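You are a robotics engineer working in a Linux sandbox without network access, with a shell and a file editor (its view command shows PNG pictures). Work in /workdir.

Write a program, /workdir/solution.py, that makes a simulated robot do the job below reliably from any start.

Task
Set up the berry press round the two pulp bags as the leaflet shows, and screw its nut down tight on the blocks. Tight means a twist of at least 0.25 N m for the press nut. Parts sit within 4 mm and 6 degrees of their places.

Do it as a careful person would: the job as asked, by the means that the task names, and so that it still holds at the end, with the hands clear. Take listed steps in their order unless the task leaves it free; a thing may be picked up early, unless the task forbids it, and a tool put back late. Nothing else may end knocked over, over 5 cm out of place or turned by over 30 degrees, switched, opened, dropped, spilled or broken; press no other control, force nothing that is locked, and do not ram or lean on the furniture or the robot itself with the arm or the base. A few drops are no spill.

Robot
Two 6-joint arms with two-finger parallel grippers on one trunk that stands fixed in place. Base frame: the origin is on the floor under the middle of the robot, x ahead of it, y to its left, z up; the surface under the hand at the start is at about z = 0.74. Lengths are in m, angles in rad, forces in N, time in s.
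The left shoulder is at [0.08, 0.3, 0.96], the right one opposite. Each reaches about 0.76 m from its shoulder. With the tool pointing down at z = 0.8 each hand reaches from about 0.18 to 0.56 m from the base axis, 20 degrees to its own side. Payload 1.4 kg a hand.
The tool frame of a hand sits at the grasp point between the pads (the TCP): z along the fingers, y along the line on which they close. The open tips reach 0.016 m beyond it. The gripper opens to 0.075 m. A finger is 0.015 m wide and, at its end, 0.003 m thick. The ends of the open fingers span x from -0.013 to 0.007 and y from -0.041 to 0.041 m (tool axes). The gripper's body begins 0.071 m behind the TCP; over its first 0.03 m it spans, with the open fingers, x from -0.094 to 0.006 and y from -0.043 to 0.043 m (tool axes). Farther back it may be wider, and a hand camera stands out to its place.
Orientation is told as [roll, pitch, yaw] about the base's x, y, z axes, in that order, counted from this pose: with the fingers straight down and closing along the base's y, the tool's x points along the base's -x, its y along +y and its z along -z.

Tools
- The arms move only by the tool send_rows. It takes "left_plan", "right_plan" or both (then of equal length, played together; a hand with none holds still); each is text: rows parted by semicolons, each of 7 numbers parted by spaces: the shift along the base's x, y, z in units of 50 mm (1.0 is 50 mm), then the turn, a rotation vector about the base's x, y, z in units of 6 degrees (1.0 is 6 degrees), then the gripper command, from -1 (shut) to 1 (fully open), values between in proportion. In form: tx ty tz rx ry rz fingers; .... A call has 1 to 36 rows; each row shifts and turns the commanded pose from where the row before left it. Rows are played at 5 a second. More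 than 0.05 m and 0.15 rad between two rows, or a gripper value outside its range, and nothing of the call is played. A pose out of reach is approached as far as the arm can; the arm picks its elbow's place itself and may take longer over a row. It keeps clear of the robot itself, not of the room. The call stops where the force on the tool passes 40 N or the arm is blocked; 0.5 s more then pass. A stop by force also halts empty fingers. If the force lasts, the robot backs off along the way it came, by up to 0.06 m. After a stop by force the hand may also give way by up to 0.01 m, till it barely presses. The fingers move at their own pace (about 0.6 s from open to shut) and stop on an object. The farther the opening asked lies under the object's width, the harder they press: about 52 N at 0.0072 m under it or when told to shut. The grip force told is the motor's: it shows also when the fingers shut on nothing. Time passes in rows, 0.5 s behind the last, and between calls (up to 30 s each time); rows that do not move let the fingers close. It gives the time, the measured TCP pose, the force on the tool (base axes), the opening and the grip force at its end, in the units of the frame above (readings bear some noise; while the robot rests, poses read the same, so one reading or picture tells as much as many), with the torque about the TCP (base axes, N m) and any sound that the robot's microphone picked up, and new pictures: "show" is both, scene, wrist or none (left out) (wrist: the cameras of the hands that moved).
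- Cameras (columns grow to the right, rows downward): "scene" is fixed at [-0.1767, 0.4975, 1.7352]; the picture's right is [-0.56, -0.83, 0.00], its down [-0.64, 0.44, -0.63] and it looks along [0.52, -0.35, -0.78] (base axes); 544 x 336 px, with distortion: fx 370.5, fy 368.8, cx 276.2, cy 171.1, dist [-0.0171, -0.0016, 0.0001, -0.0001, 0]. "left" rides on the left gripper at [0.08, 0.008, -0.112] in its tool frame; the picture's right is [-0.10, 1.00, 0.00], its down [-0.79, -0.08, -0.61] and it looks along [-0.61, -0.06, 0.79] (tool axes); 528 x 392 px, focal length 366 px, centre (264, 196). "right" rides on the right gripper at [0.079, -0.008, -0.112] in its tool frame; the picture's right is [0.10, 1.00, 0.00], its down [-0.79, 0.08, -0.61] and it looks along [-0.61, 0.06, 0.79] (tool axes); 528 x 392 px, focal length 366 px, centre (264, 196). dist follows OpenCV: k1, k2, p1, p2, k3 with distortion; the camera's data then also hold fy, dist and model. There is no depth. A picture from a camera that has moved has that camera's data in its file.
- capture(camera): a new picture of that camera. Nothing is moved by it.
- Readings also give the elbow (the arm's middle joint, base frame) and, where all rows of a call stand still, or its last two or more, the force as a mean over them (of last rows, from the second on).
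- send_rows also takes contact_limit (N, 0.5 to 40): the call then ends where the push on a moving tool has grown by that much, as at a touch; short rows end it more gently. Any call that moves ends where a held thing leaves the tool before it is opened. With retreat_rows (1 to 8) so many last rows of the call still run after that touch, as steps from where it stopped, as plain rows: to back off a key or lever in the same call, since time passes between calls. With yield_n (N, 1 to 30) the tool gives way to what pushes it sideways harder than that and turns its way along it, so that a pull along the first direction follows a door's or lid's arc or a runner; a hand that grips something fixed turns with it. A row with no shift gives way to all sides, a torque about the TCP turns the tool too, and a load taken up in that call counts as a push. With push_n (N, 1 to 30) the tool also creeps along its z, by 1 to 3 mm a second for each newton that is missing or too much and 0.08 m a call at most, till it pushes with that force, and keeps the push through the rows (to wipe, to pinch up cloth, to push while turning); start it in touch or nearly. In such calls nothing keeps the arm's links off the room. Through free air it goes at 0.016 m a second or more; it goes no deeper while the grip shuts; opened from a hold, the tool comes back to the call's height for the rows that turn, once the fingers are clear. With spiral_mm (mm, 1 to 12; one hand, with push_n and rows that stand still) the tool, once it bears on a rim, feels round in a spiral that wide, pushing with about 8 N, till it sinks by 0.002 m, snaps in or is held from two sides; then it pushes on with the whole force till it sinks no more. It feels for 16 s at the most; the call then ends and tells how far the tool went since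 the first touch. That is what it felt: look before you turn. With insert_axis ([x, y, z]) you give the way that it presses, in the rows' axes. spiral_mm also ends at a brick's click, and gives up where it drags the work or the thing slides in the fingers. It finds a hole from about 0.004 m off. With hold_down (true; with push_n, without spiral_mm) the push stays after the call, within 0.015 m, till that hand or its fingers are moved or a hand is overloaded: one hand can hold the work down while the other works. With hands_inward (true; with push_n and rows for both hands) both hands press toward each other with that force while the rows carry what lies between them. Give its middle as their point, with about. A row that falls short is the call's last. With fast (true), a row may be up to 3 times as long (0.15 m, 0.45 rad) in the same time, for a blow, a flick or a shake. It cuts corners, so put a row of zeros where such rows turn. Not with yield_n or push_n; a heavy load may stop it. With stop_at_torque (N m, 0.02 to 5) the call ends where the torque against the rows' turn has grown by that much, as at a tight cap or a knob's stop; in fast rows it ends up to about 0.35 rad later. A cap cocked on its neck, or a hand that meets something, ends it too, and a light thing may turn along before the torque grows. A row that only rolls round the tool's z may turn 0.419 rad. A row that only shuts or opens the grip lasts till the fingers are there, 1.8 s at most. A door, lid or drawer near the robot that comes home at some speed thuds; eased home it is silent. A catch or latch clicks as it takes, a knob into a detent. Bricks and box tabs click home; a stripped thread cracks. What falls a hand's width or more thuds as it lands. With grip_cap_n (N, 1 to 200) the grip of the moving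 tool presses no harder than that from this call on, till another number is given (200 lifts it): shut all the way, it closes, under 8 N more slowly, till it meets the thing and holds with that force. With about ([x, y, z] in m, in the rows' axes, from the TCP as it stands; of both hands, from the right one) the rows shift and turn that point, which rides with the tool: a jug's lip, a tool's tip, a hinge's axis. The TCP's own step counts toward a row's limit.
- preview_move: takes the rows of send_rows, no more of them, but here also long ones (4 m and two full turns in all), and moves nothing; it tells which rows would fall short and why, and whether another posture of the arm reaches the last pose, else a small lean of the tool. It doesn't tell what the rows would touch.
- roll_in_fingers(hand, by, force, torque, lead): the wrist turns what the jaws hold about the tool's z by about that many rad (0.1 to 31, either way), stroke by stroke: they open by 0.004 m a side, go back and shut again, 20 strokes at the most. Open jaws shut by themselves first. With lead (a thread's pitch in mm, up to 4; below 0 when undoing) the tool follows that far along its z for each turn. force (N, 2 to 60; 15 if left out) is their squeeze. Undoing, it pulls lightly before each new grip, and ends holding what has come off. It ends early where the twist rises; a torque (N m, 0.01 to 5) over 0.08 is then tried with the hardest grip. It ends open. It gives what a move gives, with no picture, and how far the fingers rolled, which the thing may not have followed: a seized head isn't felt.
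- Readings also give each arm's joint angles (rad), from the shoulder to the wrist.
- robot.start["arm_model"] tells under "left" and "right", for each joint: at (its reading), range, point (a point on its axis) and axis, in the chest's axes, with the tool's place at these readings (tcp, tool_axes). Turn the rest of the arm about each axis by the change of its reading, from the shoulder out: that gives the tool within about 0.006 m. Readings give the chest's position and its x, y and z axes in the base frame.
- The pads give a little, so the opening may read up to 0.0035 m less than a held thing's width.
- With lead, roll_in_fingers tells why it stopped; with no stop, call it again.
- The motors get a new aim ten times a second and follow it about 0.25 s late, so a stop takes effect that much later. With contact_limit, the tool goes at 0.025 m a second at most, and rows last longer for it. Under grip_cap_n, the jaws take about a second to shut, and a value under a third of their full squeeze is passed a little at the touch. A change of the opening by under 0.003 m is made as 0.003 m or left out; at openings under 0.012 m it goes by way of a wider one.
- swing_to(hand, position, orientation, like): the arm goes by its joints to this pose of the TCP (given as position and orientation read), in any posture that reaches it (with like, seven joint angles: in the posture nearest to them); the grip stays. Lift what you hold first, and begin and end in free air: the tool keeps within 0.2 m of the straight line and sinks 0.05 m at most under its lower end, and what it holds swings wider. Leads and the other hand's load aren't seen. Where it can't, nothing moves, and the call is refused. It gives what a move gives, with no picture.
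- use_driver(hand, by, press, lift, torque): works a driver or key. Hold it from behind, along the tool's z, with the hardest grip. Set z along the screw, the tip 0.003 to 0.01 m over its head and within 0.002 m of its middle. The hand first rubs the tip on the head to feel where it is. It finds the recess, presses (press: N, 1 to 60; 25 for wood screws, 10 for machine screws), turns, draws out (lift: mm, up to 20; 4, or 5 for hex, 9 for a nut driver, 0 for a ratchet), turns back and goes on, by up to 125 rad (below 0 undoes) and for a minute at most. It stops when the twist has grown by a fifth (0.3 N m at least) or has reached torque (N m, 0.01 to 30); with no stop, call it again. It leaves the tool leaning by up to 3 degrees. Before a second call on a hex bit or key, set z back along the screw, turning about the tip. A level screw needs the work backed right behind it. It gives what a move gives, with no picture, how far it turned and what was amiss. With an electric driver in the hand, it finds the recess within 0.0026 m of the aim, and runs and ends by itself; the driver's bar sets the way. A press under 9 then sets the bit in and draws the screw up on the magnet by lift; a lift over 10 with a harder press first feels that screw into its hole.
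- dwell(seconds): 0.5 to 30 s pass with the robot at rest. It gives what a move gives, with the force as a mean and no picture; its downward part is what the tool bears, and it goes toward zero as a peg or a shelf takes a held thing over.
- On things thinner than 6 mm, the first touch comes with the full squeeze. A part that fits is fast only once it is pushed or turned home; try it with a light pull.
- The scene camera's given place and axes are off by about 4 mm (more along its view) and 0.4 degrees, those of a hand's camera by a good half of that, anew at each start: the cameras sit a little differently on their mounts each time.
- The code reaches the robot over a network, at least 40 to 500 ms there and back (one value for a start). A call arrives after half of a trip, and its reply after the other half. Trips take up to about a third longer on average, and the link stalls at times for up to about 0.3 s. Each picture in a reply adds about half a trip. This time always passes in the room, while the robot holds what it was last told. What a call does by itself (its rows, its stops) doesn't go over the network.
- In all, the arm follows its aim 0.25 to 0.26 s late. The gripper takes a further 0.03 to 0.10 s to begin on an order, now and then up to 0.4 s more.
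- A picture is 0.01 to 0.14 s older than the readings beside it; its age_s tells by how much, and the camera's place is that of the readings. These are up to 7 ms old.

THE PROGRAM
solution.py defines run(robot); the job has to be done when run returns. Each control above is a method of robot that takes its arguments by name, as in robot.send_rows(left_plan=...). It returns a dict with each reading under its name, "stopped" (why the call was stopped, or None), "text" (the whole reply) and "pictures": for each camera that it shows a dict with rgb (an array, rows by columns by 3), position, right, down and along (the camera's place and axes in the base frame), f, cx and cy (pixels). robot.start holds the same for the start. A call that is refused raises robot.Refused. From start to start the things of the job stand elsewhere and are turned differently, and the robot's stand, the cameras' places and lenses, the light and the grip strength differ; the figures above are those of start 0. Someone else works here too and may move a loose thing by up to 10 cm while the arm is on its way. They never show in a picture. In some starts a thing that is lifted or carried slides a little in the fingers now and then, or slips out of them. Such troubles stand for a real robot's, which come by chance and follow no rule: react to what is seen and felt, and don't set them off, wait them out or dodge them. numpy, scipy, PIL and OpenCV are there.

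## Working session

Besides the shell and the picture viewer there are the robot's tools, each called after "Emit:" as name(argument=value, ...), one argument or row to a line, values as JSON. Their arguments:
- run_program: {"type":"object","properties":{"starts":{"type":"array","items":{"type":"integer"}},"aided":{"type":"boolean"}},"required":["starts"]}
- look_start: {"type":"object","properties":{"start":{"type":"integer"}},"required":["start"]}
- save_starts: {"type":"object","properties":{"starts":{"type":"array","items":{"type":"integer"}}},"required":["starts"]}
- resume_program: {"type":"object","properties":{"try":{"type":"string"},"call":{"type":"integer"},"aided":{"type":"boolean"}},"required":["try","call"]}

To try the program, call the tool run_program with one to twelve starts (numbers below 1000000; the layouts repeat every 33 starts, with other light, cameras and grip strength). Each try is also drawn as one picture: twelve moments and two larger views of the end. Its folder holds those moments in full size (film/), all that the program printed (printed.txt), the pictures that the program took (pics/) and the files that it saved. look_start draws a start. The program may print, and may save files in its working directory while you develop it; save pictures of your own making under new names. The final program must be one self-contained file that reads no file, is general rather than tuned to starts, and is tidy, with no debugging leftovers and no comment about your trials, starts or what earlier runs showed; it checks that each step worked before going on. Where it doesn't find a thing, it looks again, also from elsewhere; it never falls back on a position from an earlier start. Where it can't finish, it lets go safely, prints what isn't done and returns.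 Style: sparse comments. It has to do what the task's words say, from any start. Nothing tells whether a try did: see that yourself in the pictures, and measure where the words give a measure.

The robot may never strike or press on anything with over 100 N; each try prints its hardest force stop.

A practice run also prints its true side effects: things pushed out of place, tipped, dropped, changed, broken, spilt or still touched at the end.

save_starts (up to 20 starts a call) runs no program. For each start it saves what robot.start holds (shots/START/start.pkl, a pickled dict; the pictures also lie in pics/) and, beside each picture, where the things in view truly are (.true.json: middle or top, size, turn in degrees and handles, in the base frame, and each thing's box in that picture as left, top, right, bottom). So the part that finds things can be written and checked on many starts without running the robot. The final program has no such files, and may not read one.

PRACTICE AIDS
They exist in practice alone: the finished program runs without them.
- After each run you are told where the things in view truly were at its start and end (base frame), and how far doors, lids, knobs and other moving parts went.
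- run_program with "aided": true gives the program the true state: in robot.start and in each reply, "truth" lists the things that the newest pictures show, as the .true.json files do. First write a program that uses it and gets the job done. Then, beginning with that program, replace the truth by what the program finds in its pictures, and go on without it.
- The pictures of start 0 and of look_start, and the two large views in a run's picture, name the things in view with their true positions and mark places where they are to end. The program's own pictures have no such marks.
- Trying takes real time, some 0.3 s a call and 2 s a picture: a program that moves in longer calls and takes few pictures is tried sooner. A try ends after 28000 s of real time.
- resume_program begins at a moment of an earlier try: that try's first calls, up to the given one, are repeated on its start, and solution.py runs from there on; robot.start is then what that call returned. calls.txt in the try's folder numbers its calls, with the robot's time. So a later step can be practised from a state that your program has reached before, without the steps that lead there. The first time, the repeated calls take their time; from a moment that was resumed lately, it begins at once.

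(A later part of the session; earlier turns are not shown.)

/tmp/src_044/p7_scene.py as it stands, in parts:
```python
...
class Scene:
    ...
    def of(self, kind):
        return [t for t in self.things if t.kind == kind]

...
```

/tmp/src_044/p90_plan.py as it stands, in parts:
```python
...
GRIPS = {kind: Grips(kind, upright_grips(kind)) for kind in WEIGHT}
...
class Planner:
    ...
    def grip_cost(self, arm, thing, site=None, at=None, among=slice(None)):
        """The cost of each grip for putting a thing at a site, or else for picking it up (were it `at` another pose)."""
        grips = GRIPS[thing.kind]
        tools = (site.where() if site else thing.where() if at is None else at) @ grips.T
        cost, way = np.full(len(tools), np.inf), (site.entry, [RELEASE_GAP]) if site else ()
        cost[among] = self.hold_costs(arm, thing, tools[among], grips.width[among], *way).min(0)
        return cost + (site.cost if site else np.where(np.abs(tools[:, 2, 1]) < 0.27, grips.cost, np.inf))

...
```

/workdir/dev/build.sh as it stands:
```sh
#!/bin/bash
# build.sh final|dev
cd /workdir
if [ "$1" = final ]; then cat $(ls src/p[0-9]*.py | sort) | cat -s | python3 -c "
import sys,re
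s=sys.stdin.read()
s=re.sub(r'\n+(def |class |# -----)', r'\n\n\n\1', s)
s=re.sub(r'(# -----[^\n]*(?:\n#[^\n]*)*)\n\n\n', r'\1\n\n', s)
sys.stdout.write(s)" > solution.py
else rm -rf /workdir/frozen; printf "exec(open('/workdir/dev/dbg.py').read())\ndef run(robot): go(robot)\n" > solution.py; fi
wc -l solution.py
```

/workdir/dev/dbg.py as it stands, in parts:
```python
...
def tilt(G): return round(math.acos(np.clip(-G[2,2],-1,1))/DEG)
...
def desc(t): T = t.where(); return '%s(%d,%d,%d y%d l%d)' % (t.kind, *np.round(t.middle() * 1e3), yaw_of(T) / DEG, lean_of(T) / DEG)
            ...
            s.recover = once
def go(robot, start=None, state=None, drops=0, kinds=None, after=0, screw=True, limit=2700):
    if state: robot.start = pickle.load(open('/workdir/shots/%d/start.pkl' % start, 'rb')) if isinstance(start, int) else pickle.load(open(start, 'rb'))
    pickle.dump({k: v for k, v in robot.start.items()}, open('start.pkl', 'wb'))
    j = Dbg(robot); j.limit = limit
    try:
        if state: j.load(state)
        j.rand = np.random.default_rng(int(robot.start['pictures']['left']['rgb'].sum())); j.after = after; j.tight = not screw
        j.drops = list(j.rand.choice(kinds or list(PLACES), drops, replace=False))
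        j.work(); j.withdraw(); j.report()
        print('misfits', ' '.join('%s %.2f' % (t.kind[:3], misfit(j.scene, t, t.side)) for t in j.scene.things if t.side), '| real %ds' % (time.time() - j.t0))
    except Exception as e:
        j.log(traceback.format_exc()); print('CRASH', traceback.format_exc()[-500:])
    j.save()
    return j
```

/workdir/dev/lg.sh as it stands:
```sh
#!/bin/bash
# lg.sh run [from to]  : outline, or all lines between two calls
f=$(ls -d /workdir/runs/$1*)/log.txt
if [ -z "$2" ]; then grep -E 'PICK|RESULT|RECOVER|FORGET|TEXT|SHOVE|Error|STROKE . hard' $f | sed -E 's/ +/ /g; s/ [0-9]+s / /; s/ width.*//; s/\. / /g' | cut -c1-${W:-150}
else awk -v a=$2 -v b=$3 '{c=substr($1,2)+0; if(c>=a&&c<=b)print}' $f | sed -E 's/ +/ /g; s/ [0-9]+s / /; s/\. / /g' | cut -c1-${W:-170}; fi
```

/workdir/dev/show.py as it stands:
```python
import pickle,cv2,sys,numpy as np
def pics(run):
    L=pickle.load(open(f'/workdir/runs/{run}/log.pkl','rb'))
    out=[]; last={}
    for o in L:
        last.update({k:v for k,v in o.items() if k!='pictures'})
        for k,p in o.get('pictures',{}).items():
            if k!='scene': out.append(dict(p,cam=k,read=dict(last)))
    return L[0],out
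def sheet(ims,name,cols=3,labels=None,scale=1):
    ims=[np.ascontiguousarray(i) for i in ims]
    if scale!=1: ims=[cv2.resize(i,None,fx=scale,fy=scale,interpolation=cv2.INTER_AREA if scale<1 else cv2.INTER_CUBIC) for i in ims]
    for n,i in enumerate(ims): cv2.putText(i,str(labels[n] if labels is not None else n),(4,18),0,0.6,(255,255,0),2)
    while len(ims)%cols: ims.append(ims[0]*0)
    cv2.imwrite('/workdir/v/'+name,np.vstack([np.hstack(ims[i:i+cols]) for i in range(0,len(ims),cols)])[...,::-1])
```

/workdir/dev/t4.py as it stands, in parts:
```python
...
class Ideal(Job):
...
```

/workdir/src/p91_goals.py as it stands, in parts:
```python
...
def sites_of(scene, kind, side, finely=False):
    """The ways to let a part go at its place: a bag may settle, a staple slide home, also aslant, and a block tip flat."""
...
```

```bash
cd /workdir && export OMP_NUM_THREADS=1 OPENBLAS_NUM_THREADS=1 && cat dev/lib.py | head -12; cat > dev/t37.py <<'EOF'
exec(open('/workdir/dev/t4.py').read().split("if __name__")[0])
for n in map(int,sys.argv[1:]):
    j=Ideal(n,0.006); sc,pl=j.scene,j.planner; G=GRIPS['bag']; tl=np.array([tilt(g) for g in G.T])
    def show(c): 
        return ' '.join('%d:(%d,%d)%.1f'%(a,*np.round(G.T[np.flatnonzero(tl==a)[c[tl==a].argmin()]][1:3,3]*1e3),c[tl==a].min()) for a in np.unique(tl) if np.isfinite(c[tl==a].min()))
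    t=sc.of('bag')[0]; print(n,[desc(b) for b in sc.of('bag')])
    for arm in j.arms:
        for b in sc.of('bag'): print(' ',arm.side,'pick',show(pl.grip_cost(arm,b)))
        for side in (1,-1):
            for s in sites_of(sc,'bag',side): print(' ',arm.side,side,s.cost,show(pl.grip_cost(arm,t,s)+G.cost))
EOF
timeout 300 python3 dev/t37.py 26; for r in runs/*start{26,59,92,125,158,224}; do [ -f $r/log.txt ] && { echo $r; grep -E "(PICK|SHOVE|RESULT) bag|RECOVER" $r/log.txt | sed -E 's/ +/ /g' | cut -c1-120; }; done
```

```text
import glob, pickle, json, sys, time
sys.path.insert(0,'/workdir/dev')
for _f in sorted(glob.glob('/workdir/src/p[0-9]*.py')): exec(compile(open(_f).read(),_f,'exec'))
from show import pics, sheet
np.set_printoptions(linewidth=200,precision=3,suppress=True)
def overlay(view, eye, things, scale=2, gamma=0.8, solid=False):
    r = Render(view, eye, things)
    im = cv2.resize((255 * (view.rgb / 255.) ** gamma).astype(np.uint8), None, fx=scale, fy=scale, interpolation=cv2.INTER_CUBIC)
    if solid:
        m=cv2.resize(r.solid[r.face].astype(np.float32),im.shape[1::-1],interpolation=cv2.INTER_NEAREST)
        im[cv2.morphologyEx(m,cv2.MORPH_GRADIENT,np.ones((2,2)))>0]=(255,255,0)
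    for k, (s, T) in enumerate(things):
26 ['bag(691,-234,771 y-3 l0)', 'bag(562,122,771 y144 l0)']
  left pick 
  left pick 14:(-5,42)0.5 21:(-4,50)0.9 28:(11,44)1.2 35:(2,43)0.8 42:(2,51)1.2 49:(2,59)2.4
  left 1 0.0 49:(34,50)5.1 56:(35,41)3.1 63:(35,40)3.5 70:(28,38)4.1 77:(28,45)5.6 84:(29,52)7.1
  left 1 1.0 49:(34,42)5.7 56:(35,41)4.1 63:(35,40)4.4 70:(28,38)5.2 77:(28,37)5.9 84:(29,52)8.1
  left 1 2.0 42:(34,60)10.6 49:(34,42)5.8 56:(35,41)5.1 63:(35,40)5.4 70:(28,38)6.1 77:(28,37)6.5 84:(29,52)9.1
  left -1 0.0 49:(-34,50)5.1 56:(-35,41)3.1 63:(-35,40)3.4 70:(-36,38)3.8 77:(-28,37)4.5 84:(-29,52)7.1
  left -1 1.0 49:(-34,42)5.7 56:(-35,41)4.1 63:(-35,40)4.4 70:(-36,38)4.8 77:(-36,37)5.3 84:(-29,52)8.0
  left -1 2.0 49:(-34,42)5.8 56:(-35,41)5.1 63:(-35,40)5.4 70:(-36,38)5.8 77:(-36,37)6.2 84:(-29,52)9.1
  right pick 
  right pick 42:(18,43)2.1 49:(2,59)2.4
  right 1 0.0 49:(34,50)5.1 56:(35,41)3.1 63:(35,40)3.5 70:(28,38)4.1 77:(28,45)5.6 84:(29,52)7.1
  right 1 1.0 49:(34,42)5.7 56:(35,41)4.1 63:(35,40)4.4 70:(28,38)5.2 77:(28,37)5.8 84:(29,52)8.1
  right 1 2.0 42:(34,60)10.6 49:(34,42)5.8 56:(35,41)5.1 63:(35,40)5.4 70:(28,38)6.1 77:(28,37)6.5 84:(29,52)9.1
  right -1 0.0 49:(-34,50)5.1 56:(-35,41)3.1 63:(-35,40)3.4 70:(-36,38)3.8 77:(-28,37)4.5 84:(-29,52)7.4
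  right -1 1.0 49:(-34,42)5.7 56:(-35,41)4.1 63:(-35,40)4.4 70:(-36,38)4.8 77:(-36,37)5.3 84:(-29,52)8.3
  right -1 2.0 42:(-34,60)10.4 49:(-34,42)5.8 56:(-35,41)5.1 63:(-35,40)5.4 70:(-36,38)5.8 77:(-36,37)6.2 84:(-29,52)9.3
runs/025_start26
c0 0s RECOVER 
c6 68s PICK bag(563,125,771 y144 l0) right grip [34. 34. 60.] tilt 42 width 47.2
c28 159s RESULT bag [-1.1 1.1 0.3|0.7 0.6 -1.0] misfit 0.25
c28 160s SHOVE bag(692,-232,771 y-2 l0)
c43 260s PICK bag(726,-249,771 y-51 l0) right grip [ 35. -26. 50.] tilt 49 width 49.9
c69 356s RESULT bag [-1.8 -1.2 0.3|0.3 0.8 0.7] misfit 0.41
runs/036_start158
c0 0s RECOVER 
c6 82s PICK bag(563,125,771 y144 l0) right grip [34. 34. 51.] tilt 42 width 47.2
c34 204s RECOVER the bag doesn't go down
c48 390s RESULT bag [-0.6 0.4 -0.2|0.1 0.8 -0.8] stop
c57 468s PICK bag(510,119,771 y172 l1) left grip [ 35. -26. 42.] tilt 49 width 49.9
c80 636s RESULT bag [-3.0 1.9 -0.3|-1.3 0.1 1.7] misfit 0.83
c80 638s PICK bag(538,-101,817 y-88 l1) left grip [ 34. -34. 42.] tilt 49 width 47.2
c103 772s RESULT bag [-3.4 2.4 -0.4|-1.3 -0.0 1.6] misfit 0.99
c103 774s PICK bag(538,-101,817 y-88 l1) left grip [ 34. -34. 42.] tilt 49 width 47.2
c129 911s RESULT bag [0.0 1.3 0.5|-0.1 0.6 1.0] misfit 0.43
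c129 914s SHOVE bag(691,-233,771 y-2 l1)
c145 1152s PICK bag(738,-264,771 y-63 l1) right grip [ 36. -11. 58.] tilt 56 width 52.0
c165 1243s RESULT bag [0.6 0.6 0.3|-0.1 -0.2 0.1] stop
c165 1246s PICK bag(406,10,772 y11 l0) left grip [35. 26. 50.] tilt 49 width 49.9
c185 1323s RESULT bag [-3.1 -0.4 0.2|0.5 0.6 -2.0] misfit 0.43
```

```bash
cd /workdir && export OMP_NUM_THREADS=1 OPENBLAS_NUM_THREADS=1; (KINDS="half staple board block nut" timeout 560 python3 dev/t4.py 7 2 7 11 12 26 32 0 4 > /tmp/a.txt 2>&1 &  KINDS="bag" timeout 560 python3 dev/t4.py 7 3 5 6 8 10 13 14 15 16 17 18 19 21 22 23 24 25 27 28 29 30 > /tmp/b.txt 2>&1; wait); cat /tmp/a.txt /tmp/b.txt
```

```text
2 [ 0.59 -0.02] halL42(1,0) hal~R56(1,0) halR35(1,0) sta+2.2R52(2,3) staR28(2,0) boaL56(1,0) boaL56(1,0) blo~R56(3,1) blo+3.0L77(4,4) bloR56(2,1) nutL49(1,0) 41s
7 [ 0.44 -0.07] halR7(0,0) halL14(0,0) sta~R0(1,0) staR28(2,1) staR0(1,0) boaR42(1,1) boa~L7(0,0) boaL56(1,0) bloR14(1,0) bloR14(1,0) nutR21(0,0) 91s
11 [0.54 0.03] halR28(0,0) halL21(1,0) staL48(2,0) staL16(1,0) boaL56(1,0) boa~L7(0,0) boaL56(1,0) blo+1.8L56(2,3) DRAGr(-141,-141,tilt60,turn0,4s) bloR21(2,1) nut? 68s
12 [ 0.49 -0.12] halR7(0,0) halL35(1,0) sta~R4(1,0) staR28(2,1) staR4(1,0) boaL56(1,0) boa~L0(0,0) boaR56(1,0) bloR21(1,0) bloR14(1,0) nutR21(0,0) 74s
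26 [ 0.54 -0.07] halR21(0,0) halL49(2,0) staR44(2,0) staR12(1,0) boaR56(1,0) boa~L0(0,0) boaR56(1,0) blo+1.8R56(2,3) bloR35(1,0) nutR35(1,0) 44s
32 [0.54 0.13] halL35(1,0) halR56(2,0) staL40(2,0) staL28(2,0) boaL56(1,0) boaL56(1,0) blo+3.0L42(1,4) bloL49(2,0) nutL28(1,0) 40s
0 [0.49 0.03] halL14(0,0) halR21(0,0) staL40(2,0) staR16(1,0) boaL42(1,1) boa~L0(0,0) boaR42(1,1) bloL42(1,0) bloR28(1,0) nutL35(1,0) 56s
4 [ 0.49 -0.07] halR42(1,0) halL35(1,0) staR36(2,0) staR8(1,0) boaL56(1,0) boa~L7(0,0) boaR56(1,0) bloR28(1,0) bloR21(1,0) nutR21(0,0) 54s
3 [0.49 0.03] bagR56(3,0) bag~L14(0,0) bagL56(3,2) 14s
5 [ 0.49 -0.07] bagL56(3,0) bag~R35(0,0) bagL56(3,2) 13s
6 [0.49 0.03] bagR56(3,0) bag~L14(1,0) bagL49(4,1) 15s
8 [ 0.49 -0.02] bagR56(3,1) bag~R14(2,0) bagR49(5,1) 14s
10 [ 0.49 -0.02] bag~L28(9,0) bagL56(3,0) PUSHr(13,-54,tilt36,turn-16,33s) bag~R42(4,0) bagL49(5,1) 57s
13 [0.49 0.03] bagL49(4,1) bag~R7(0,0) bagR49(4,1) 15s
14 [ 0.49 -0.02] bagL49(4,1) bag~R42(7,0) bagL56(3,2) 12s
15 [ 0.54 -0.07] bagR56(3,0) bag~L0(0,0) bagR56(3,2) 10s
16 [0.49 0.03] bagR49(4,1) bag~L21(2,0) bagR56(3,2) 13s
17 [ 0.49 -0.02] bagR56(3,0) bagR49(4,1) 8s
18 [ 0.49 -0.07] bagL56(3,0) bagR56(4,2) 8s
19 [ 0.54 -0.02] bagR56(3,0) bag+1.0L49(4,2) 7s
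21 [ 0.54 -0.02] bagL56(3,0) bagR56(3,2) 7s
22 [ 0.49 -0.02] bagR49(4,1) PUSHr(75,1,tilt54,turn-36,142s) bag~R49(2,0) bagL56(3,2) 161s
23 [ 0.54 -0.02] bagL56(3,0) bagL56(6,1) 11s
24 [0.49 0.03] bagL49(4,1) bag~R28(1,0) bagL56(3,2) 12s
25 [ 0.44 -0.07] bagR49(5,1) bagR56(6,1) 12s
27 [0.54 0.03] bagL56(3,0) DRAGr(-113,-113,tilt48,turn0,2s) bag~R7(0,0) bagR49(4,1) 17s
28 [ 0.49 -0.07] bagL56(3,0) bagR56(3,2) 7s
29 [ 0.54 -0.02] bagL56(3,0) bagR49(5,1) 7s
30 [0.54 0.03] bagL49(4,1) bagR56(5,1) 7s
```

```bash
cd /workdir && dev/build.sh dev && sed -i 's/limit=2700/limit=3000/' dev/dbg.py && rm -rf /tmp/src_045 && cp -r src /tmp/src_045
```

```text
2 solution.py
```

Emit:
run_program(
  starts=[266,271,274,275,278,283,286,287,289,290,291,296],
)

```text
start 266: the program ran to its end; ended at 1768 s after 518 calls; force stops 0; side effects: none; picture: runs/045_start266/film.png
truly, at the start (base frame, m): pulp bag middle [0.526, -0.211, 0.771], turned 114.0 degrees; basket half middle [0.72, -0.116, 0.787], turned 87.0 degrees; brass staple middle [0.392, -0.268, 0.766], turned -83.0 degrees; half-round board middle [0.427, 0.126, 0.758], turned 83.0 degrees; press block middle [0.369, -0.387, 0.753], turned -71.0 degrees; pulp bag middle [0.622, 0.169, 0.771], turned 69.0 degrees; basket half middle [0.588, 0.335, 0.787], turned 29.0 degrees; brass staple middle [0.384, -0.203, 0.766], turned -83.0 degrees; half-round board middle [0.428, 0.332, 0.758], turned -47.0 degrees; press block middle [0.5, -0.336, 0.753], turned -115.0 degrees; press nut middle [0.403, 0.001, 0.758], turned 114.0 degrees; staple holder middle [0.388, -0.236, 0.754], turned -83.0 degrees
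truly, at the end (base frame, m): pulp bag middle [0.59, -0.056, 0.816], turned -90.0 degrees; basket half middle [0.591, -0.06, 0.827], turned -90.0 degrees; brass staple middle [0.674, -0.022, 0.857], turned -87.0 degrees; half-round board middle [0.591, 0.017, 0.865], turned 90.0 degrees; press block middle [0.565, -0.02, 0.896], turned -91.0 degrees; basket half middle [0.59, 0.019, 0.827], turned 90.0 degrees; brass staple middle [0.507, -0.019, 0.857], turned -89.0 degrees; half-round board middle [0.589, -0.056, 0.865], turned -91.0 degrees; press block middle [0.612, -0.022, 0.896], turned -88.0 degrees; press nut middle [0.59, -0.02, 0.927], turned 41.0 degrees; staple holder middle [0.39, -0.236, 0.754], turned -82.0 degrees
Setback: the right hand is blocked.
The press is set up and its nut is tight.
misfits bag 0.19 bag 0.19 boa 0.36 boa 0.17 blo 0.39 blo 0.57 nut 0.13 sta 0.40 sta 0.19 hal 0.23 hal 0.05 | real 2680s

start 271: the program ran to its end; ended at 1191 s after 377 calls; force stops 0; side effects: none; picture: runs/045_start271/film.png
truly, at the start (base frame, m): pulp bag middle [0.424, -0.256, 0.771], turned 39.0 degrees; basket half middle [0.534, -0.445, 0.787], turned -146.0 degrees; brass staple middle [0.228, -0.287, 0.766], turned -102.0 degrees; half-round board middle [0.277, 0.151, 0.758], turned -78.0 degrees; press block middle [0.236, -0.399, 0.753], turned -91.0 degrees; pulp bag middle [0.486, 0.093, 0.771], turned -32.0 degrees; basket half middle [0.465, 0.304, 0.787], turned 98.0 degrees; brass staple middle [0.242, -0.222, 0.766], turned -102.0 degrees; half-round board middle [0.28, 0.289, 0.758], turned 146.0 degrees; press block middle [0.346, -0.46, 0.753], turned -31.0 degrees; press nut middle [0.288,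 0.002, 0.758], turned 77.0 degrees; staple holder middle [0.235, -0.255, 0.754], turned -102.0 degrees; leaflet middle [0.7, 0.162, 0.873], turned -90.0 degrees
truly, at the end (base frame, m): basket half middle [0.44, -0.11, 0.827], turned -90.0 degrees; brass staple middle [0.357, -0.07, 0.857], turned -91.0 degrees; half-round board middle [0.439, -0.105, 0.865], turned -90.0 degrees; press block middle [0.463, -0.069, 0.896], turned -91.0 degrees; pulp bag middle [0.44, -0.107, 0.816], turned -90.0 degrees; basket half middle [0.441, -0.03, 0.827], turned 90.0 degrees; brass staple middle [0.523, -0.071, 0.857], turned -91.0 degrees; half-round board middle [0.44, -0.036, 0.865], turned 90.0 degrees; press block middle [0.416, -0.071, 0.896], turned 89.0 degrees; press nut middle [0.44, -0.07, 0.927], turned 28.0 degrees; staple holder middle [0.235, -0.255, 0.754], turned -102.0 degrees
The press is set up and its nut is tight.
misfits bag 0.55 bag 0.14 boa 0.39 boa 0.37 blo 0.24 blo 0.35 nut 0.11 sta 0.13 sta 0.26 hal 0.11 hal 0.11 | real 2076s

start 274: the program ran to its end; ended at 1460 s after 424 calls; force stops 0; side effects: none; picture: runs/045_start274/film.png
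truly, at the start (base frame, m): pulp bag middle [0.623, -0.148, 0.771], turned 180.0 degrees; basket half middle [0.536, -0.282, 0.787], turned -94.0 degrees; brass staple middle [0.315, -0.168, 0.766], turned -108.0 degrees; half-round board middle [0.336, 0.164, 0.758], turned 103.0 degrees; press block middle [0.34, -0.266, 0.753], turned 57.0 degrees; pulp bag middle [0.525, 0.113, 0.771], turned 71.0 degrees; basket half middle [0.498, 0.345, 0.787], turned -46.0 degrees; brass staple middle [0.335, -0.106, 0.766], turned -108.0 degrees; half-round board middle [0.325, 0.31, 0.758], turned -175.0 degrees; press block middle [0.403, -0.406, 0.753], turned 162.0 degrees; press nut middle [0.312, 0.043, 0.758], turned -95.0 degrees; staple holder middle [0.325, -0.137, 0.754], turned -108.0 degrees; leaflet middle [0.741, 0.237, 0.873], turned -82.0 degrees
truly, at the end (base frame, m): pulp bag middle [0.489, -0.056, 0.816], turned -90.0 degrees; basket half middle [0.491, -0.059, 0.827], turned -90.0 degrees; brass staple middle [0.407, -0.02, 0.857], turned -90.0 degrees; half-round board middle [0.49, 0.017, 0.865], turned 90.0 degrees; press block middle [0.467, -0.021, 0.896], turned 90.0 degrees; basket half middle [0.491, 0.019, 0.827], turned 90.0 degrees; brass staple middle [0.574, -0.02, 0.857], turned -90.0 degrees; half-round board middle [0.491, -0.057, 0.865], turned -91.0 degrees; press block middle [0.515, -0.02, 0.896], turned -91.0 degrees; press nut middle [0.49, -0.02, 0.927], turned -137.0 degrees; staple holder middle [0.325, -0.137, 0.754], turned -108.0 degrees
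Setback: the nut is not where it was.
The press is set up and its nut is tight.
misfits bag 0.23 boa 0.25 boa 0.37 blo 0.18 blo 0.23 sta 0.35 sta 0.15 bag 0.28 hal 0.34 hal 0.24 nut 0.04 | real 2350s

start 275: the program ran to its end; ended at 1945 s after 417 calls; force stops 0; side effects: none; picture: runs/045_start275/film.png
truly, at the start (base frame, m): pulp bag middle [0.555, -0.149, 0.771], turned 57.0 degrees; basket half middle [0.57, -0.379, 0.787], turned -53.0 degrees; brass staple middle [0.341, -0.135, 0.766], turned -80.0 degrees; half-round board middle [0.422, 0.219, 0.758], turned 59.0 degrees; press block middle [0.745, -0.079, 0.753], turned -61.0 degrees; pulp bag middle [0.608, 0.213, 0.771], turned 88.0 degrees; basket half middle [0.511, 0.418, 0.787], turned 3.0 degrees; brass staple middle [0.33, -0.07, 0.766], turned -80.0 degrees; half-round board middle [0.338, 0.412, 0.758], turned 168.0 degrees; press block middle [0.425, -0.254, 0.753], turned 94.0 degrees; press nut middle [0.351, 0.045, 0.758], turned -131.0 degrees; staple holder middle [0.336, -0.103, 0.754], turned -80.0 degrees; leaflet middle [0.797, 0.285, 0.873], turned -89.0 degrees
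truly, at the end (base frame, m): pulp bag middle [0.54, -0.007, 0.816], turned -90.0 degrees; basket half middle [0.541, -0.011, 0.827], turned -90.0 degrees; brass staple middle [0.457, 0.03, 0.857], turned -90.0 degrees; half-round board middle [0.54, 0.066, 0.865], turned 90.0 degrees; press block middle [0.753, -0.079, 0.753], turned -64.0 degrees; basket half middle [0.541, 0.07, 0.827], turned 90.0 degrees; brass staple middle [0.625, 0.029, 0.857], turned -90.0 degrees; half-round board middle [0.541, -0.007, 0.865], turned -90.0 degrees; press block middle [0.565, 0.031, 0.896], turned 90.0 degrees; press nut middle [0.351, 0.045, 0.758], turned -131.0 degrees
Setback: the right hand is blocked.
Setback: the right hand is blocked.
Setback: the right hand is blocked.
Setback: the right hand is blocked.
Setback: the right hand is blocked.
Setback: the right hand is blocked.
Setback: the right hand is blocked.
CRASH Traceback (most recent call last):
  File "<string>", line 121, in go
  File "/workdir/src/p92_job.py", line 456, in work
    self.install(kinds[0])
    ~~~~~~~~~~~~^^^^^^^^^^
  File "<string>", line 74, in install
  File "<string>", line 70, in guard
RuntimeError: dev time limit

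start 278: the program ran to its end; ended at 1521 s after 374 calls; force stops 0; side effects: none; picture: runs/045_start278/film.png
truly, at the start (base frame, m): pulp bag middle [0.617, -0.07, 0.771], turned 145.0 degrees; basket half middle [0.588, -0.334, 0.787], turned -96.0 degrees; brass staple middle [0.344, -0.184, 0.766], turned -84.0 degrees; half-round board middle [0.333, 0.255, 0.758], turned 65.0 degrees; press block middle [0.507, -0.205, 0.753], turned -10.0 degrees; pulp bag middle [0.517, 0.184, 0.771], turned 75.0 degrees; basket half middle [0.554, 0.376, 0.787], turned 173.0 degrees; half-round board middle [0.38, 0.415, 0.758], turned -114.0 degrees; press block middle [0.393, -0.314, 0.753], turned -153.0 degrees; staple holder middle [0.34, -0.152, 0.754], turned -84.0 degrees; leaflet middle [0.755, 0.373, 0.873], turned -89.0 degrees
truly, at the end (base frame, m): pulp bag middle [0.495, -0.018, 0.816], turned -68.0 degrees; basket half middle [0.503, -0.029, 0.827], turned -70.0 degrees; brass staple middle [0.344, -0.184, 0.766], turned -84.0 degrees; half-round board middle [0.333, 0.255, 0.758], turned 65.0 degrees; press block middle [0.507, -0.205, 0.753], turned -10.0 degrees; pulp bag middle [0.495, 0.068, 0.816], turned 88.0 degrees; basket half middle [0.459, 0.067, 0.833], turned 132.0 degrees; brass staple middle [0.337, -0.119, 0.766], turned -84.0 degrees; half-round board middle [0.38, 0.415, 0.758], turned -114.0 degrees; press block middle [0.393, -0.314, 0.753], turned -153.0 degrees; press nut middle [0.322, -0.008, 0.758], turned 23.0 degrees; staple holder middle [0.34, -0.152, 0.754], turned -84.0 degrees
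Setback: the half slipped from the left hand.
Setback: the half is not where it was.
Setback: the half is not where it was.
Setback: not found: bag.
Setback: no way to move a bag was found.
Setback: no way to move a bag was found.
Setback: no way to move a bag was found.
Not done: bag not in place (2 of 2); half not in place (2 of 2); staple not in place (2 of 2); board not in place (2 of 2); block not in place (2 of 2); nut not in place (1 of 1); nut not tight.
misfits  | real 2496s

start 283: the program ran to its end; ended at 1091 s after 376 calls; force stops 0; side effects: none; picture: runs/045_start283/film.png
truly, at the start (base frame, m): pulp bag middle [0.543, -0.233, 0.771], turned -17.0 degrees; basket half middle [0.422, -0.439, 0.787], turned -127.0 degrees; brass staple middle [0.359, -0.21, 0.766], turned -70.0 degrees; half-round board middle [0.374, 0.178, 0.758], turned 103.0 degrees; press block middle [0.371, -0.305, 0.753], turned -179.0 degrees; pulp bag middle [0.569, 0.16, 0.771], turned 46.0 degrees; basket half middle [0.582, 0.324, 0.787], turned 113.0 degrees; brass staple middle [0.337, -0.148, 0.766], turned -70.0 degrees; half-round board middle [0.39, 0.353, 0.758], turned -6.0 degrees; press block middle [0.43, -0.104, 0.753], turned 81.0 degrees; staple holder middle [0.348, -0.179, 0.754], turned -70.0 degrees; leaflet middle [0.821, 0.275, 0.873], turned -82.0 degrees
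truly, at the end (base frame, m): pulp bag middle [0.541, -0.054, 0.816], turned -90.0 degrees; basket half middle [0.541, -0.059, 0.827], turned -89.0 degrees; brass staple middle [0.457, -0.02, 0.857], turned -90.0 degrees; half-round board middle [0.54, 0.016, 0.865], turned 90.0 degrees; press block middle [0.564, -0.021, 0.896], turned 88.0 degrees; pulp bag middle [0.539, 0.015, 0.816], turned 90.0 degrees; basket half middle [0.54, 0.02, 0.827], turned 90.0 degrees; brass staple middle [0.623, -0.019, 0.857], turned -90.0 degrees; half-round board middle [0.541, -0.056, 0.865], turned -91.0 degrees; press block middle [0.516, -0.019, 0.896], turned 89.0 degrees; press nut middle [0.54, -0.02, 0.927], turned -154.0 degrees; staple holder middle [0.35, -0.179, 0.754], turned -70.0 degrees
Setback: the bag is not where it was.
The press is set up and its nut is tight.
misfits bag 0.68 boa 0.13 boa 0.25 blo 0.35 blo 0.22 nut 0.10 sta 0.37 sta 0.46 bag 0.45 hal 0.26 hal 0.14 | real 1750s

start 286: the program ran to its end; ended at 1382 s after 415 calls; force stops 0; side effects: none; picture: runs/045_start286/film.png
truly, at the start (base frame, m): pulp bag middle [0.603, -0.148, 0.771], turned 17.0 degrees; basket half middle [0.557, -0.346, 0.787], turned -174.0 degrees; brass staple middle [0.277, -0.258, 0.766], turned -94.0 degrees; half-round board middle [0.33, 0.131, 0.758], turned -89.0 degrees; press block middle [0.337, -0.473, 0.753], turned -67.0 degrees; pulp bag middle [0.51, 0.147, 0.771], turned -80.0 degrees; basket half middle [0.508, 0.362, 0.787], turned 47.0 degrees; brass staple middle [0.281, -0.192, 0.766], turned -94.0 degrees; half-round board middle [0.336, 0.28, 0.758], turned -135.0 degrees; press block middle [0.482, -0.356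, 0.753], turned -91.0 degrees; press nut middle [0.342, 0.021, 0.758], turned 167.0 degrees; staple holder middle [0.279, -0.225, 0.754], turned -94.0 degrees; leaflet middle [0.768, 0.19, 0.873], turned -80.0 degrees
truly, at the end (base frame, m): basket half middle [0.492, -0.059, 0.827], turned -89.0 degrees; brass staple middle [0.408, -0.021, 0.857], turned -90.0 degrees; half-round board middle [0.49, 0.015, 0.865], turned 90.0 degrees; press block middle [0.466, -0.019, 0.896], turned 89.0 degrees; pulp bag middle [0.49, -0.057, 0.816], turned -90.0 degrees; basket half middle [0.492, 0.019, 0.827], turned 91.0 degrees; brass staple middle [0.575, -0.019, 0.857], turned -90.0 degrees; half-round board middle [0.49, -0.057, 0.865], turned -90.0 degrees; press block middle [0.514, -0.021, 0.896], turned -90.0 degrees; press nut middle [0.49, -0.02, 0.927], turned 168.0 degrees; staple holder middle [0.279, -0.225, 0.754], turned -93.0 degrees
Setback: the block slipped from the right hand.
The press is set up and its nut is tight.
misfits bag 0.11 boa 0.30 boa 0.37 blo 0.28 nut 0.13 sta 0.15 sta 0.26 bag 0.48 hal 0.52 hal 0.35 blo 0.31 | real 2915s

start 287: the program ran to its end; ended at 1136 s after 377 calls; force stops 0; side effects: none; picture: runs/045_start287/film.png
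truly, at the start (base frame, m): pulp bag middle [0.44, -0.15, 0.771], turned -165.0 degrees; basket half middle [0.617, -0.297, 0.787], turned 105.0 degrees; brass staple middle [0.328, -0.207, 0.766], turned -104.0 degrees; half-round board middle [0.363, 0.21, 0.758], turned 77.0 degrees; press block middle [0.355, -0.428, 0.753], turned 71.0 degrees; pulp bag middle [0.577, 0.22, 0.771], turned 85.0 degrees; basket half middle [0.564, 0.374, 0.787], turned 106.0 degrees; brass staple middle [0.344, -0.143, 0.766], turned -104.0 degrees; half-round board middle [0.398, 0.404, 0.758], turned 161.0 degrees; press block middle [0.463, -0.307, 0.753], turned -76.0 degrees; press nut middle [0.369, 0.083, 0.758], turned 130.0 degrees; staple holder middle [0.336, -0.175, 0.754], turned -104.0 degrees; leaflet middle [0.817, 0.3, 0.873], turned -84.0 degrees
truly, at the end (base frame, m): pulp bag middle [0.54, -0.005, 0.816], turned -90.0 degrees; basket half middle [0.539, -0.009, 0.827], turned -90.0 degrees; brass staple middle [0.456, 0.031, 0.857], turned -90.0 degrees; half-round board middle [0.541, -0.006, 0.865], turned -90.0 degrees; press block middle [0.516, 0.032, 0.896], turned -91.0 degrees; basket half middle [0.54, 0.07, 0.827], turned 90.0 degrees; brass staple middle [0.623, 0.03, 0.857], turned -91.0 degrees; half-round board middle [0.54, 0.066, 0.865], turned 90.0 degrees; press block middle [0.564, 0.029, 0.896], turned -90.0 degrees; press nut middle [0.54, 0.03, 0.927], turned 88.0 degrees; staple holder middle [0.337, -0.175, 0.754], turned -104.0 degrees
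The press is set up and its nut is tight.
misfits bag 0.30 bag 0.18 boa 0.29 boa 0.14 blo 0.40 blo 0.28 nut 0.05 sta 0.24 sta 0.39 hal 0.30 hal 0.05 | real 1773s

start 289: the program ran to its end; ended at 1280 s after 401 calls; force stops 0; side effects: none; picture: runs/045_start289/film.png
truly, at the start (base frame, m): pulp bag middle [0.415, -0.197, 0.771], turned -108.0 degrees; basket half middle [0.571, -0.392, 0.787], turned -26.0 degrees; brass staple middle [0.295, -0.247, 0.766], turned -93.0 degrees; half-round board middle [0.314, 0.238, 0.758], turned -165.0 degrees; press block middle [0.286, -0.379, 0.753], turned -77.0 degrees; pulp bag middle [0.615, -0.102, 0.771], turned 93.0 degrees; basket half middle [0.504, 0.299, 0.787], turned 63.0 degrees; brass staple middle [0.299, -0.181, 0.766], turned -93.0 degrees; half-round board middle [0.471, 0.161, 0.758], turned -109.0 degrees; press block middle [0.421, -0.408, 0.753], turned -84.0 degrees; press nut middle [0.328, -0.025, 0.758], turned 28.0 degrees; staple holder middle [0.297, -0.214, 0.754], turned -93.0 degrees; leaflet middle [0.766, 0.276, 0.873], turned -77.0 degrees
truly, at the end (base frame, m): pulp bag middle [0.491, -0.056, 0.816], turned -90.0 degrees; basket half middle [0.49, -0.06, 0.827], turned -90.0 degrees; brass staple middle [0.574, -0.022, 0.857], turned -89.0 degrees; half-round board middle [0.489, -0.056, 0.865], turned -90.0 degrees; press block middle [0.512, -0.021, 0.896], turned -91.0 degrees; basket half middle [0.49, 0.018, 0.827], turned 90.0 degrees; brass staple middle [0.406, -0.02, 0.857], turned -90.0 degrees; half-round board middle [0.491, 0.014, 0.865], turned 90.0 degrees; press block middle [0.465, -0.02, 0.896], turned 90.0 degrees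; press nut middle [0.49, -0.02, 0.927], turned -46.0 degrees; staple holder middle [0.298, -0.214, 0.754], turned -94.0 degrees
Setback: the left arm was stopped.
Setback: the bag slipped from the left hand.
Setback: the staple slipped from the right hand.
The press is set up and its nut is tight.
misfits bag 0.47 boa 0.32 boa 0.32 blo 0.25 blo 0.37 nut 0.04 sta 0.19 bag 0.25 hal 0.18 hal 0.25 sta 0.23 | real 2176s

start 290: the program ran to its end; ended at 1486 s after 448 calls; force stops 0; side effects: none; picture: runs/045_start290/film.png
truly, at the start (base frame, m): pulp bag middle [0.691, -0.234, 0.771], turned -3.0 degrees; basket half middle [0.53, -0.277, 0.787], turned -108.0 degrees; brass staple middle [0.387, -0.348, 0.766], turned -82.0 degrees; half-round board middle [0.392, 0.11, 0.758], turned -103.0 degrees; press block middle [0.641, -0.401, 0.753], turned 144.0 degrees; pulp bag middle [0.562, 0.122, 0.771], turned 144.0 degrees; basket half middle [0.452, 0.338, 0.787], turned -121.0 degrees; brass staple middle [0.377, -0.282, 0.766], turned -82.0 degrees; half-round board middle [0.384, 0.211, 0.758], turned -84.0 degrees; press block middle [0.391, -0.155, 0.753], turned 176.0 degrees; press nut middle [0.335, -0.036, 0.758], turned 72.0 degrees; staple holder middle [0.382, -0.315, 0.754], turned -82.0 degrees; leaflet middle [0.785, 0.227, 0.873], turned -78.0 degrees
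truly, at the end (base frame, m): pulp bag middle [0.54, -0.034, 0.816], turned 89.0 degrees; basket half middle [0.542, -0.111, 0.827], turned -90.0 degrees; half-round board middle [0.541, -0.106, 0.865], turned -90.0 degrees; press block middle [0.515, -0.069, 0.896], turned -91.0 degrees; pulp bag middle [0.54, -0.107, 0.816], turned -90.0 degrees; basket half middle [0.54, -0.031, 0.827], turned 90.0 degrees; brass staple middle [0.457, -0.072, 0.857], turned -89.0 degrees; half-round board middle [0.541, -0.034, 0.865], turned 90.0 degrees; press block middle [0.563, -0.069, 0.896], turned -90.0 degrees; press nut middle [0.54, -0.07, 0.927], turned 42.0 degrees; staple holder middle [0.382, -0.315, 0.754], turned -82.0 degrees
Setback: the nut slipped from the right hand.
The press is set up and its nut is tight.
misfits bag 0.09 boa 0.32 boa 0.28 blo 0.28 blo 0.49 sta 0.22 sta 0.20 bag 0.20 hal 0.59 hal 0.22 nut 0.02 | real 2590s

start 291: the program ran to its end; ended at 1200 s after 379 calls; force stops 0; side effects: none; picture: runs/045_start291/film.png
truly, at the start (base frame, m): pulp bag middle [0.683, -0.072, 0.771], turned 173.0 degrees; basket half middle [0.601, -0.373, 0.787], turned 6.0 degrees; brass staple middle [0.396, -0.111, 0.766], turned -74.0 degrees; half-round board middle [0.351, 0.229, 0.758], turned 27.0 degrees; press block middle [0.443, -0.402, 0.753], turned -15.0 degrees; pulp bag middle [0.486, 0.229, 0.771], turned 119.0 degrees; basket half middle [0.562, 0.345, 0.787], turned 87.0 degrees; brass staple middle [0.378, -0.048, 0.766], turned -74.0 degrees; half-round board middle [0.452, 0.468, 0.758], turned -110.0 degrees; press block middle [0.378, -0.222, 0.753], turned -105.0 degrees; press nut middle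 [0.393, 0.078, 0.758], turned -137.0 degrees; staple holder middle [0.387, -0.079, 0.754], turned -74.0 degrees; leaflet middle [0.803, 0.337, 0.873], turned -87.0 degrees
truly, at the end (base frame, m): pulp bag middle [0.541, -0.007, 0.816], turned -90.0 degrees; basket half middle [0.54, -0.009, 0.827], turned -90.0 degrees; brass staple middle [0.457, 0.031, 0.857], turned -91.0 degrees; half-round board middle [0.54, 0.066, 0.865], turned 90.0 degrees; press block middle [0.515, 0.032, 0.896], turned 90.0 degrees; pulp bag middle [0.539, 0.065, 0.816], turned 90.0 degrees; basket half middle [0.541, 0.071, 0.827], turned 90.0 degrees; brass staple middle [0.624, 0.031, 0.857], turned -90.0 degrees; half-round board middle [0.541, -0.006, 0.865], turned -90.0 degrees; press block middle [0.562, 0.029, 0.896], turned -92.0 degrees; press nut middle [0.54, 0.03, 0.927], turned 178.0 degrees; staple holder middle [0.387, -0.079, 0.754], turned -74.0 degrees
Setback: the half is not where it was.
The press is set up and its nut is tight.
misfits bag 0.35 boa 0.18 boa 0.43 blo 0.49 blo 0.51 nut 0.06 sta 0.19 sta 0.11 bag 0.18 hal 0.22 hal 0.41 | real 1820s

start 296: the program ran to its end; ended at 1103 s after 345 calls; force stops 0; side effects: none; picture: runs/045_start296/film.png
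truly, at the start (base frame, m): pulp bag middle [0.608, -0.01, 0.771], turned -41.0 degrees; basket half middle [0.525, -0.284, 0.787], turned 4.0 degrees; brass staple middle [0.459, -0.101, 0.766], turned -103.0 degrees; half-round board middle [0.371, 0.327, 0.758], turned -148.0 degrees; press block middle [0.35, -0.272, 0.753], turned 75.0 degrees; pulp bag middle [0.578, 0.317, 0.771], turned 78.0 degrees; basket half middle [0.553, 0.514, 0.787], turned -150.0 degrees; half-round board middle [0.396, 0.49, 0.758], turned 86.0 degrees; press block middle [0.427, -0.228, 0.753], turned 109.0 degrees; press nut middle [0.383, 0.128, 0.758], turned -27.0 degrees; staple holder middle [0.467, -0.069, 0.754], turned -103.0 degrees; leaflet middle [0.806, 0.426, 0.873], turned -81.0 degrees
truly, at the end (base frame, m): pulp bag middle [0.54, 0.095, 0.816], turned -90.0 degrees; basket half middle [0.54, 0.17, 0.827], turned 90.0 degrees; brass staple middle [0.456, 0.13, 0.857], turned -89.0 degrees; half-round board middle [0.54, 0.094, 0.865], turned -90.0 degrees; press block middle [0.517, 0.129, 0.896], turned 90.0 degrees; basket half middle [0.54, 0.09, 0.827], turned -90.0 degrees; brass staple middle [0.623, 0.13, 0.857], turned -90.0 degrees; half-round board middle [0.54, 0.165, 0.865], turned 90.0 degrees; press block middle [0.564, 0.128, 0.896], turned 90.0 degrees; press nut middle [0.54, 0.13, 0.927], turned -47.0 degrees; staple holder middle [0.467, -0.069, 0.754], turned -103.0 degrees
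Setback: the bag is not where it was.
The press is set up and its nut is tight.
misfits bag 0.62 boa 0.16 boa 0.13 blo 0.26 blo 0.28 nut 0.04 sta 0.14 sta 0.14 bag 0.49 hal 0.14 hal 0.17 | real 1718s
```

```bash
cd /workdir; ls runs | tail -15; W=220 dev/lg.sh 045_start275 | tail -120
```

```text
043_start241
043_start242
044_start238
045_start266
045_start271
045_start274
045_start275
045_start278
045_start283
045_start286
045_start287
045_start289
045_start290
045_start291
045_start296
c0 RECOVER 
c6 PICK bag(615,218,771 y88 l0) left grip [34 34 50.] tilt 49
c25 RESULT bag [0.3 0.7 0.4|-0.1 -0.3 -0.2] misfit 0.20
c25 PICK bag(564,-144,771 y57 l0) right grip [36 4 44.] tilt 21
c42 RESULT bag [-0.4 -0.2 0.3|0.8 0.1 -0.1] stop
c42 PICK bag(418,-55,771 y-143 l0) left grip [ 35 -27 49.] tilt 56
c59 RESULT bag [0.1 -0.9 0.4|0.1 -0.1 0.1] misfit 0.25
c59 PICK half(582,-376,788 y-53 l0) right grip [ 69 -16 98.] tilt 28
c82 RESULT half [0.2 -2.3 -0.2|-0.5 -0.0 -0.1] misfit 0.46
c82 PICK half(517,423,788 y3 l0) left grip [58 41 98.] tilt 21
c100 RESULT half [1.1 0.0 0.0|0.2 0.0 -0.2] misfit 0.32
c100 PICK staple(339,-67,766 y100 l0) left grip [ 0 4 48.] tilt 48
c119 RESULT staple [-0.2 -0.7 0.7|0.4 0.0 -1.6] misfit 0.28
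c119 PICK staple(351,-132,766 y98 l0) left grip [ 0 6 50.] tilt 20
c136 RESULT staple [-0.9 0.1 -0.1|-0.2 0.3 0.2] misfit 0.20
c136 PICK board(429,223,758 y59 l0) left grip [34 13 33.] tilt 56
c152 RESULT board [0.6 1.1 -0.1|0.1 -0.3 0.1] misfit 0.28
c152 PICK board(343,416,758 y168 l0) left grip [34 5 34.] tilt 0
c168 RESULT board [0.7 0.1 0.6|0.2 -0.2 -0.1] stop
c168 PICK board(380,417,759 y-142 l0) left grip [ 34 -13 33.] tilt 56
c191 RESULT board [1.1 -1.2 -0.0|-0.1 -0.4 -0.3] misfit 0.35
c191 PICK block(436,-250,753 y94 l0) left grip [38 0 27.] tilt 49
c213 RESULT block [1.1 0.7 -0.0|0.0 -0.7 0.1] misfit 0.28
c213 SHOVE block(754,-73,753 y-60 l1)
c220 SHOVED True block(739,-131,753 y-60 l1)
c220 FORGET block(739,-131,753 y-60 l1)
c227 SHOVE block(757,-72,753 y117 l0)
c235 SHOVED True block(757,-212,753 y117 l0)
c235 FORGET block(757,-212,753 y117 l0)
c242 SHOVE block(758,-72,753 y-62 l0)
c251 SHOVED True block(758,-212,753 y-62 l0)
c251 FORGET block(758,-212,753 y-62 l0)
c258 SHOVE block(759,-72,753 y-62 l0)
c267 SHOVED True block(759,-212,753 y-62 l0)
c267 FORGET block(759,-212,753 y-62 l0)
c274 SHOVE block(760,-72,753 y-62 l0)
c278 RECOVER the right hand is blocked
c287 SHOVE block(760,-72,753 y-62 l0)
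c287 SHOVED False block(760,-72,753 y-62 l0)
c287 SHOVE-UPRIGHT block(760,-72,753 y-62 l0)
c287 SHOVED False block(760,-72,753 y-62 l0)
c287 SHOVE block(760,-72,753 y-62 l0)
c295 SHOVED True block(760,-212,753 y-62 l0)
c295 FORGET block(760,-212,753 y-62 l0)
c302 SHOVE block(760,-73,753 y-62 l0)
c313 SHOVED True block(760,-212,753 y-62 l0)
c313 FORGET block(760,-212,753 y-62 l0)
c320 SHOVE block(761,-73,753 y-62 l0)
c324 RECOVER the right hand is blocked
c333 SHOVE block(761,-73,753 y-62 l0)
c337 RECOVER the right hand is blocked
c346 SHOVE block(761,-73,753 y-62 l0)
c346 SHOVED False block(761,-73,753 y-62 l0)
c346 SHOVE-UPRIGHT block(761,-73,753 y-62 l0)
c346 SHOVED False block(761,-73,753 y-62 l0)
c346 SHOVE block(761,-73,753 y-62 l0)
c350 RECOVER the right hand is blocked
c359 SHOVE block(761,-73,753 y-62 l0)
c359 SHOVED False block(761,-73,753 y-62 l0)
c359 SHOVE-UPRIGHT block(761,-73,753 y-62 l0)
c359 SHOVED False block(761,-73,753 y-62 l0)
c359 SHOVE block(761,-73,753 y-62 l0)
c363 RECOVER the right hand is blocked
c372 SHOVE block(761,-73,753 y-62 l1)
c372 SHOVED False block(761,-73,753 y-62 l1)
c372 SHOVE-UPRIGHT block(761,-73,753 y-62 l1)
c372 SHOVED False block(761,-73,753 y-62 l1)
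c372 SHOVE block(761,-73,753 y-62 l1)
c376 RECOVER the right hand is blocked
c385 SHOVE block(762,-73,753 y-62 l1)
c385 SHOVED False block(762,-73,753 y-62 l1)
c385 SHOVE-UPRIGHT block(762,-73,753 y-62 l1)
c385 SHOVED False block(762,-73,753 y-62 l1)
c385 SHOVE block(762,-73,753 y-62 l1)
c396 SHOVED True block(762,-213,753 y-62 l1)
c396 FORGET block(762,-213,753 y-62 l1)
c403 SHOVE block(762,-73,753 y-63 l0)
c407 RECOVER the right hand is blocked
RuntimeError: dev time limit
```

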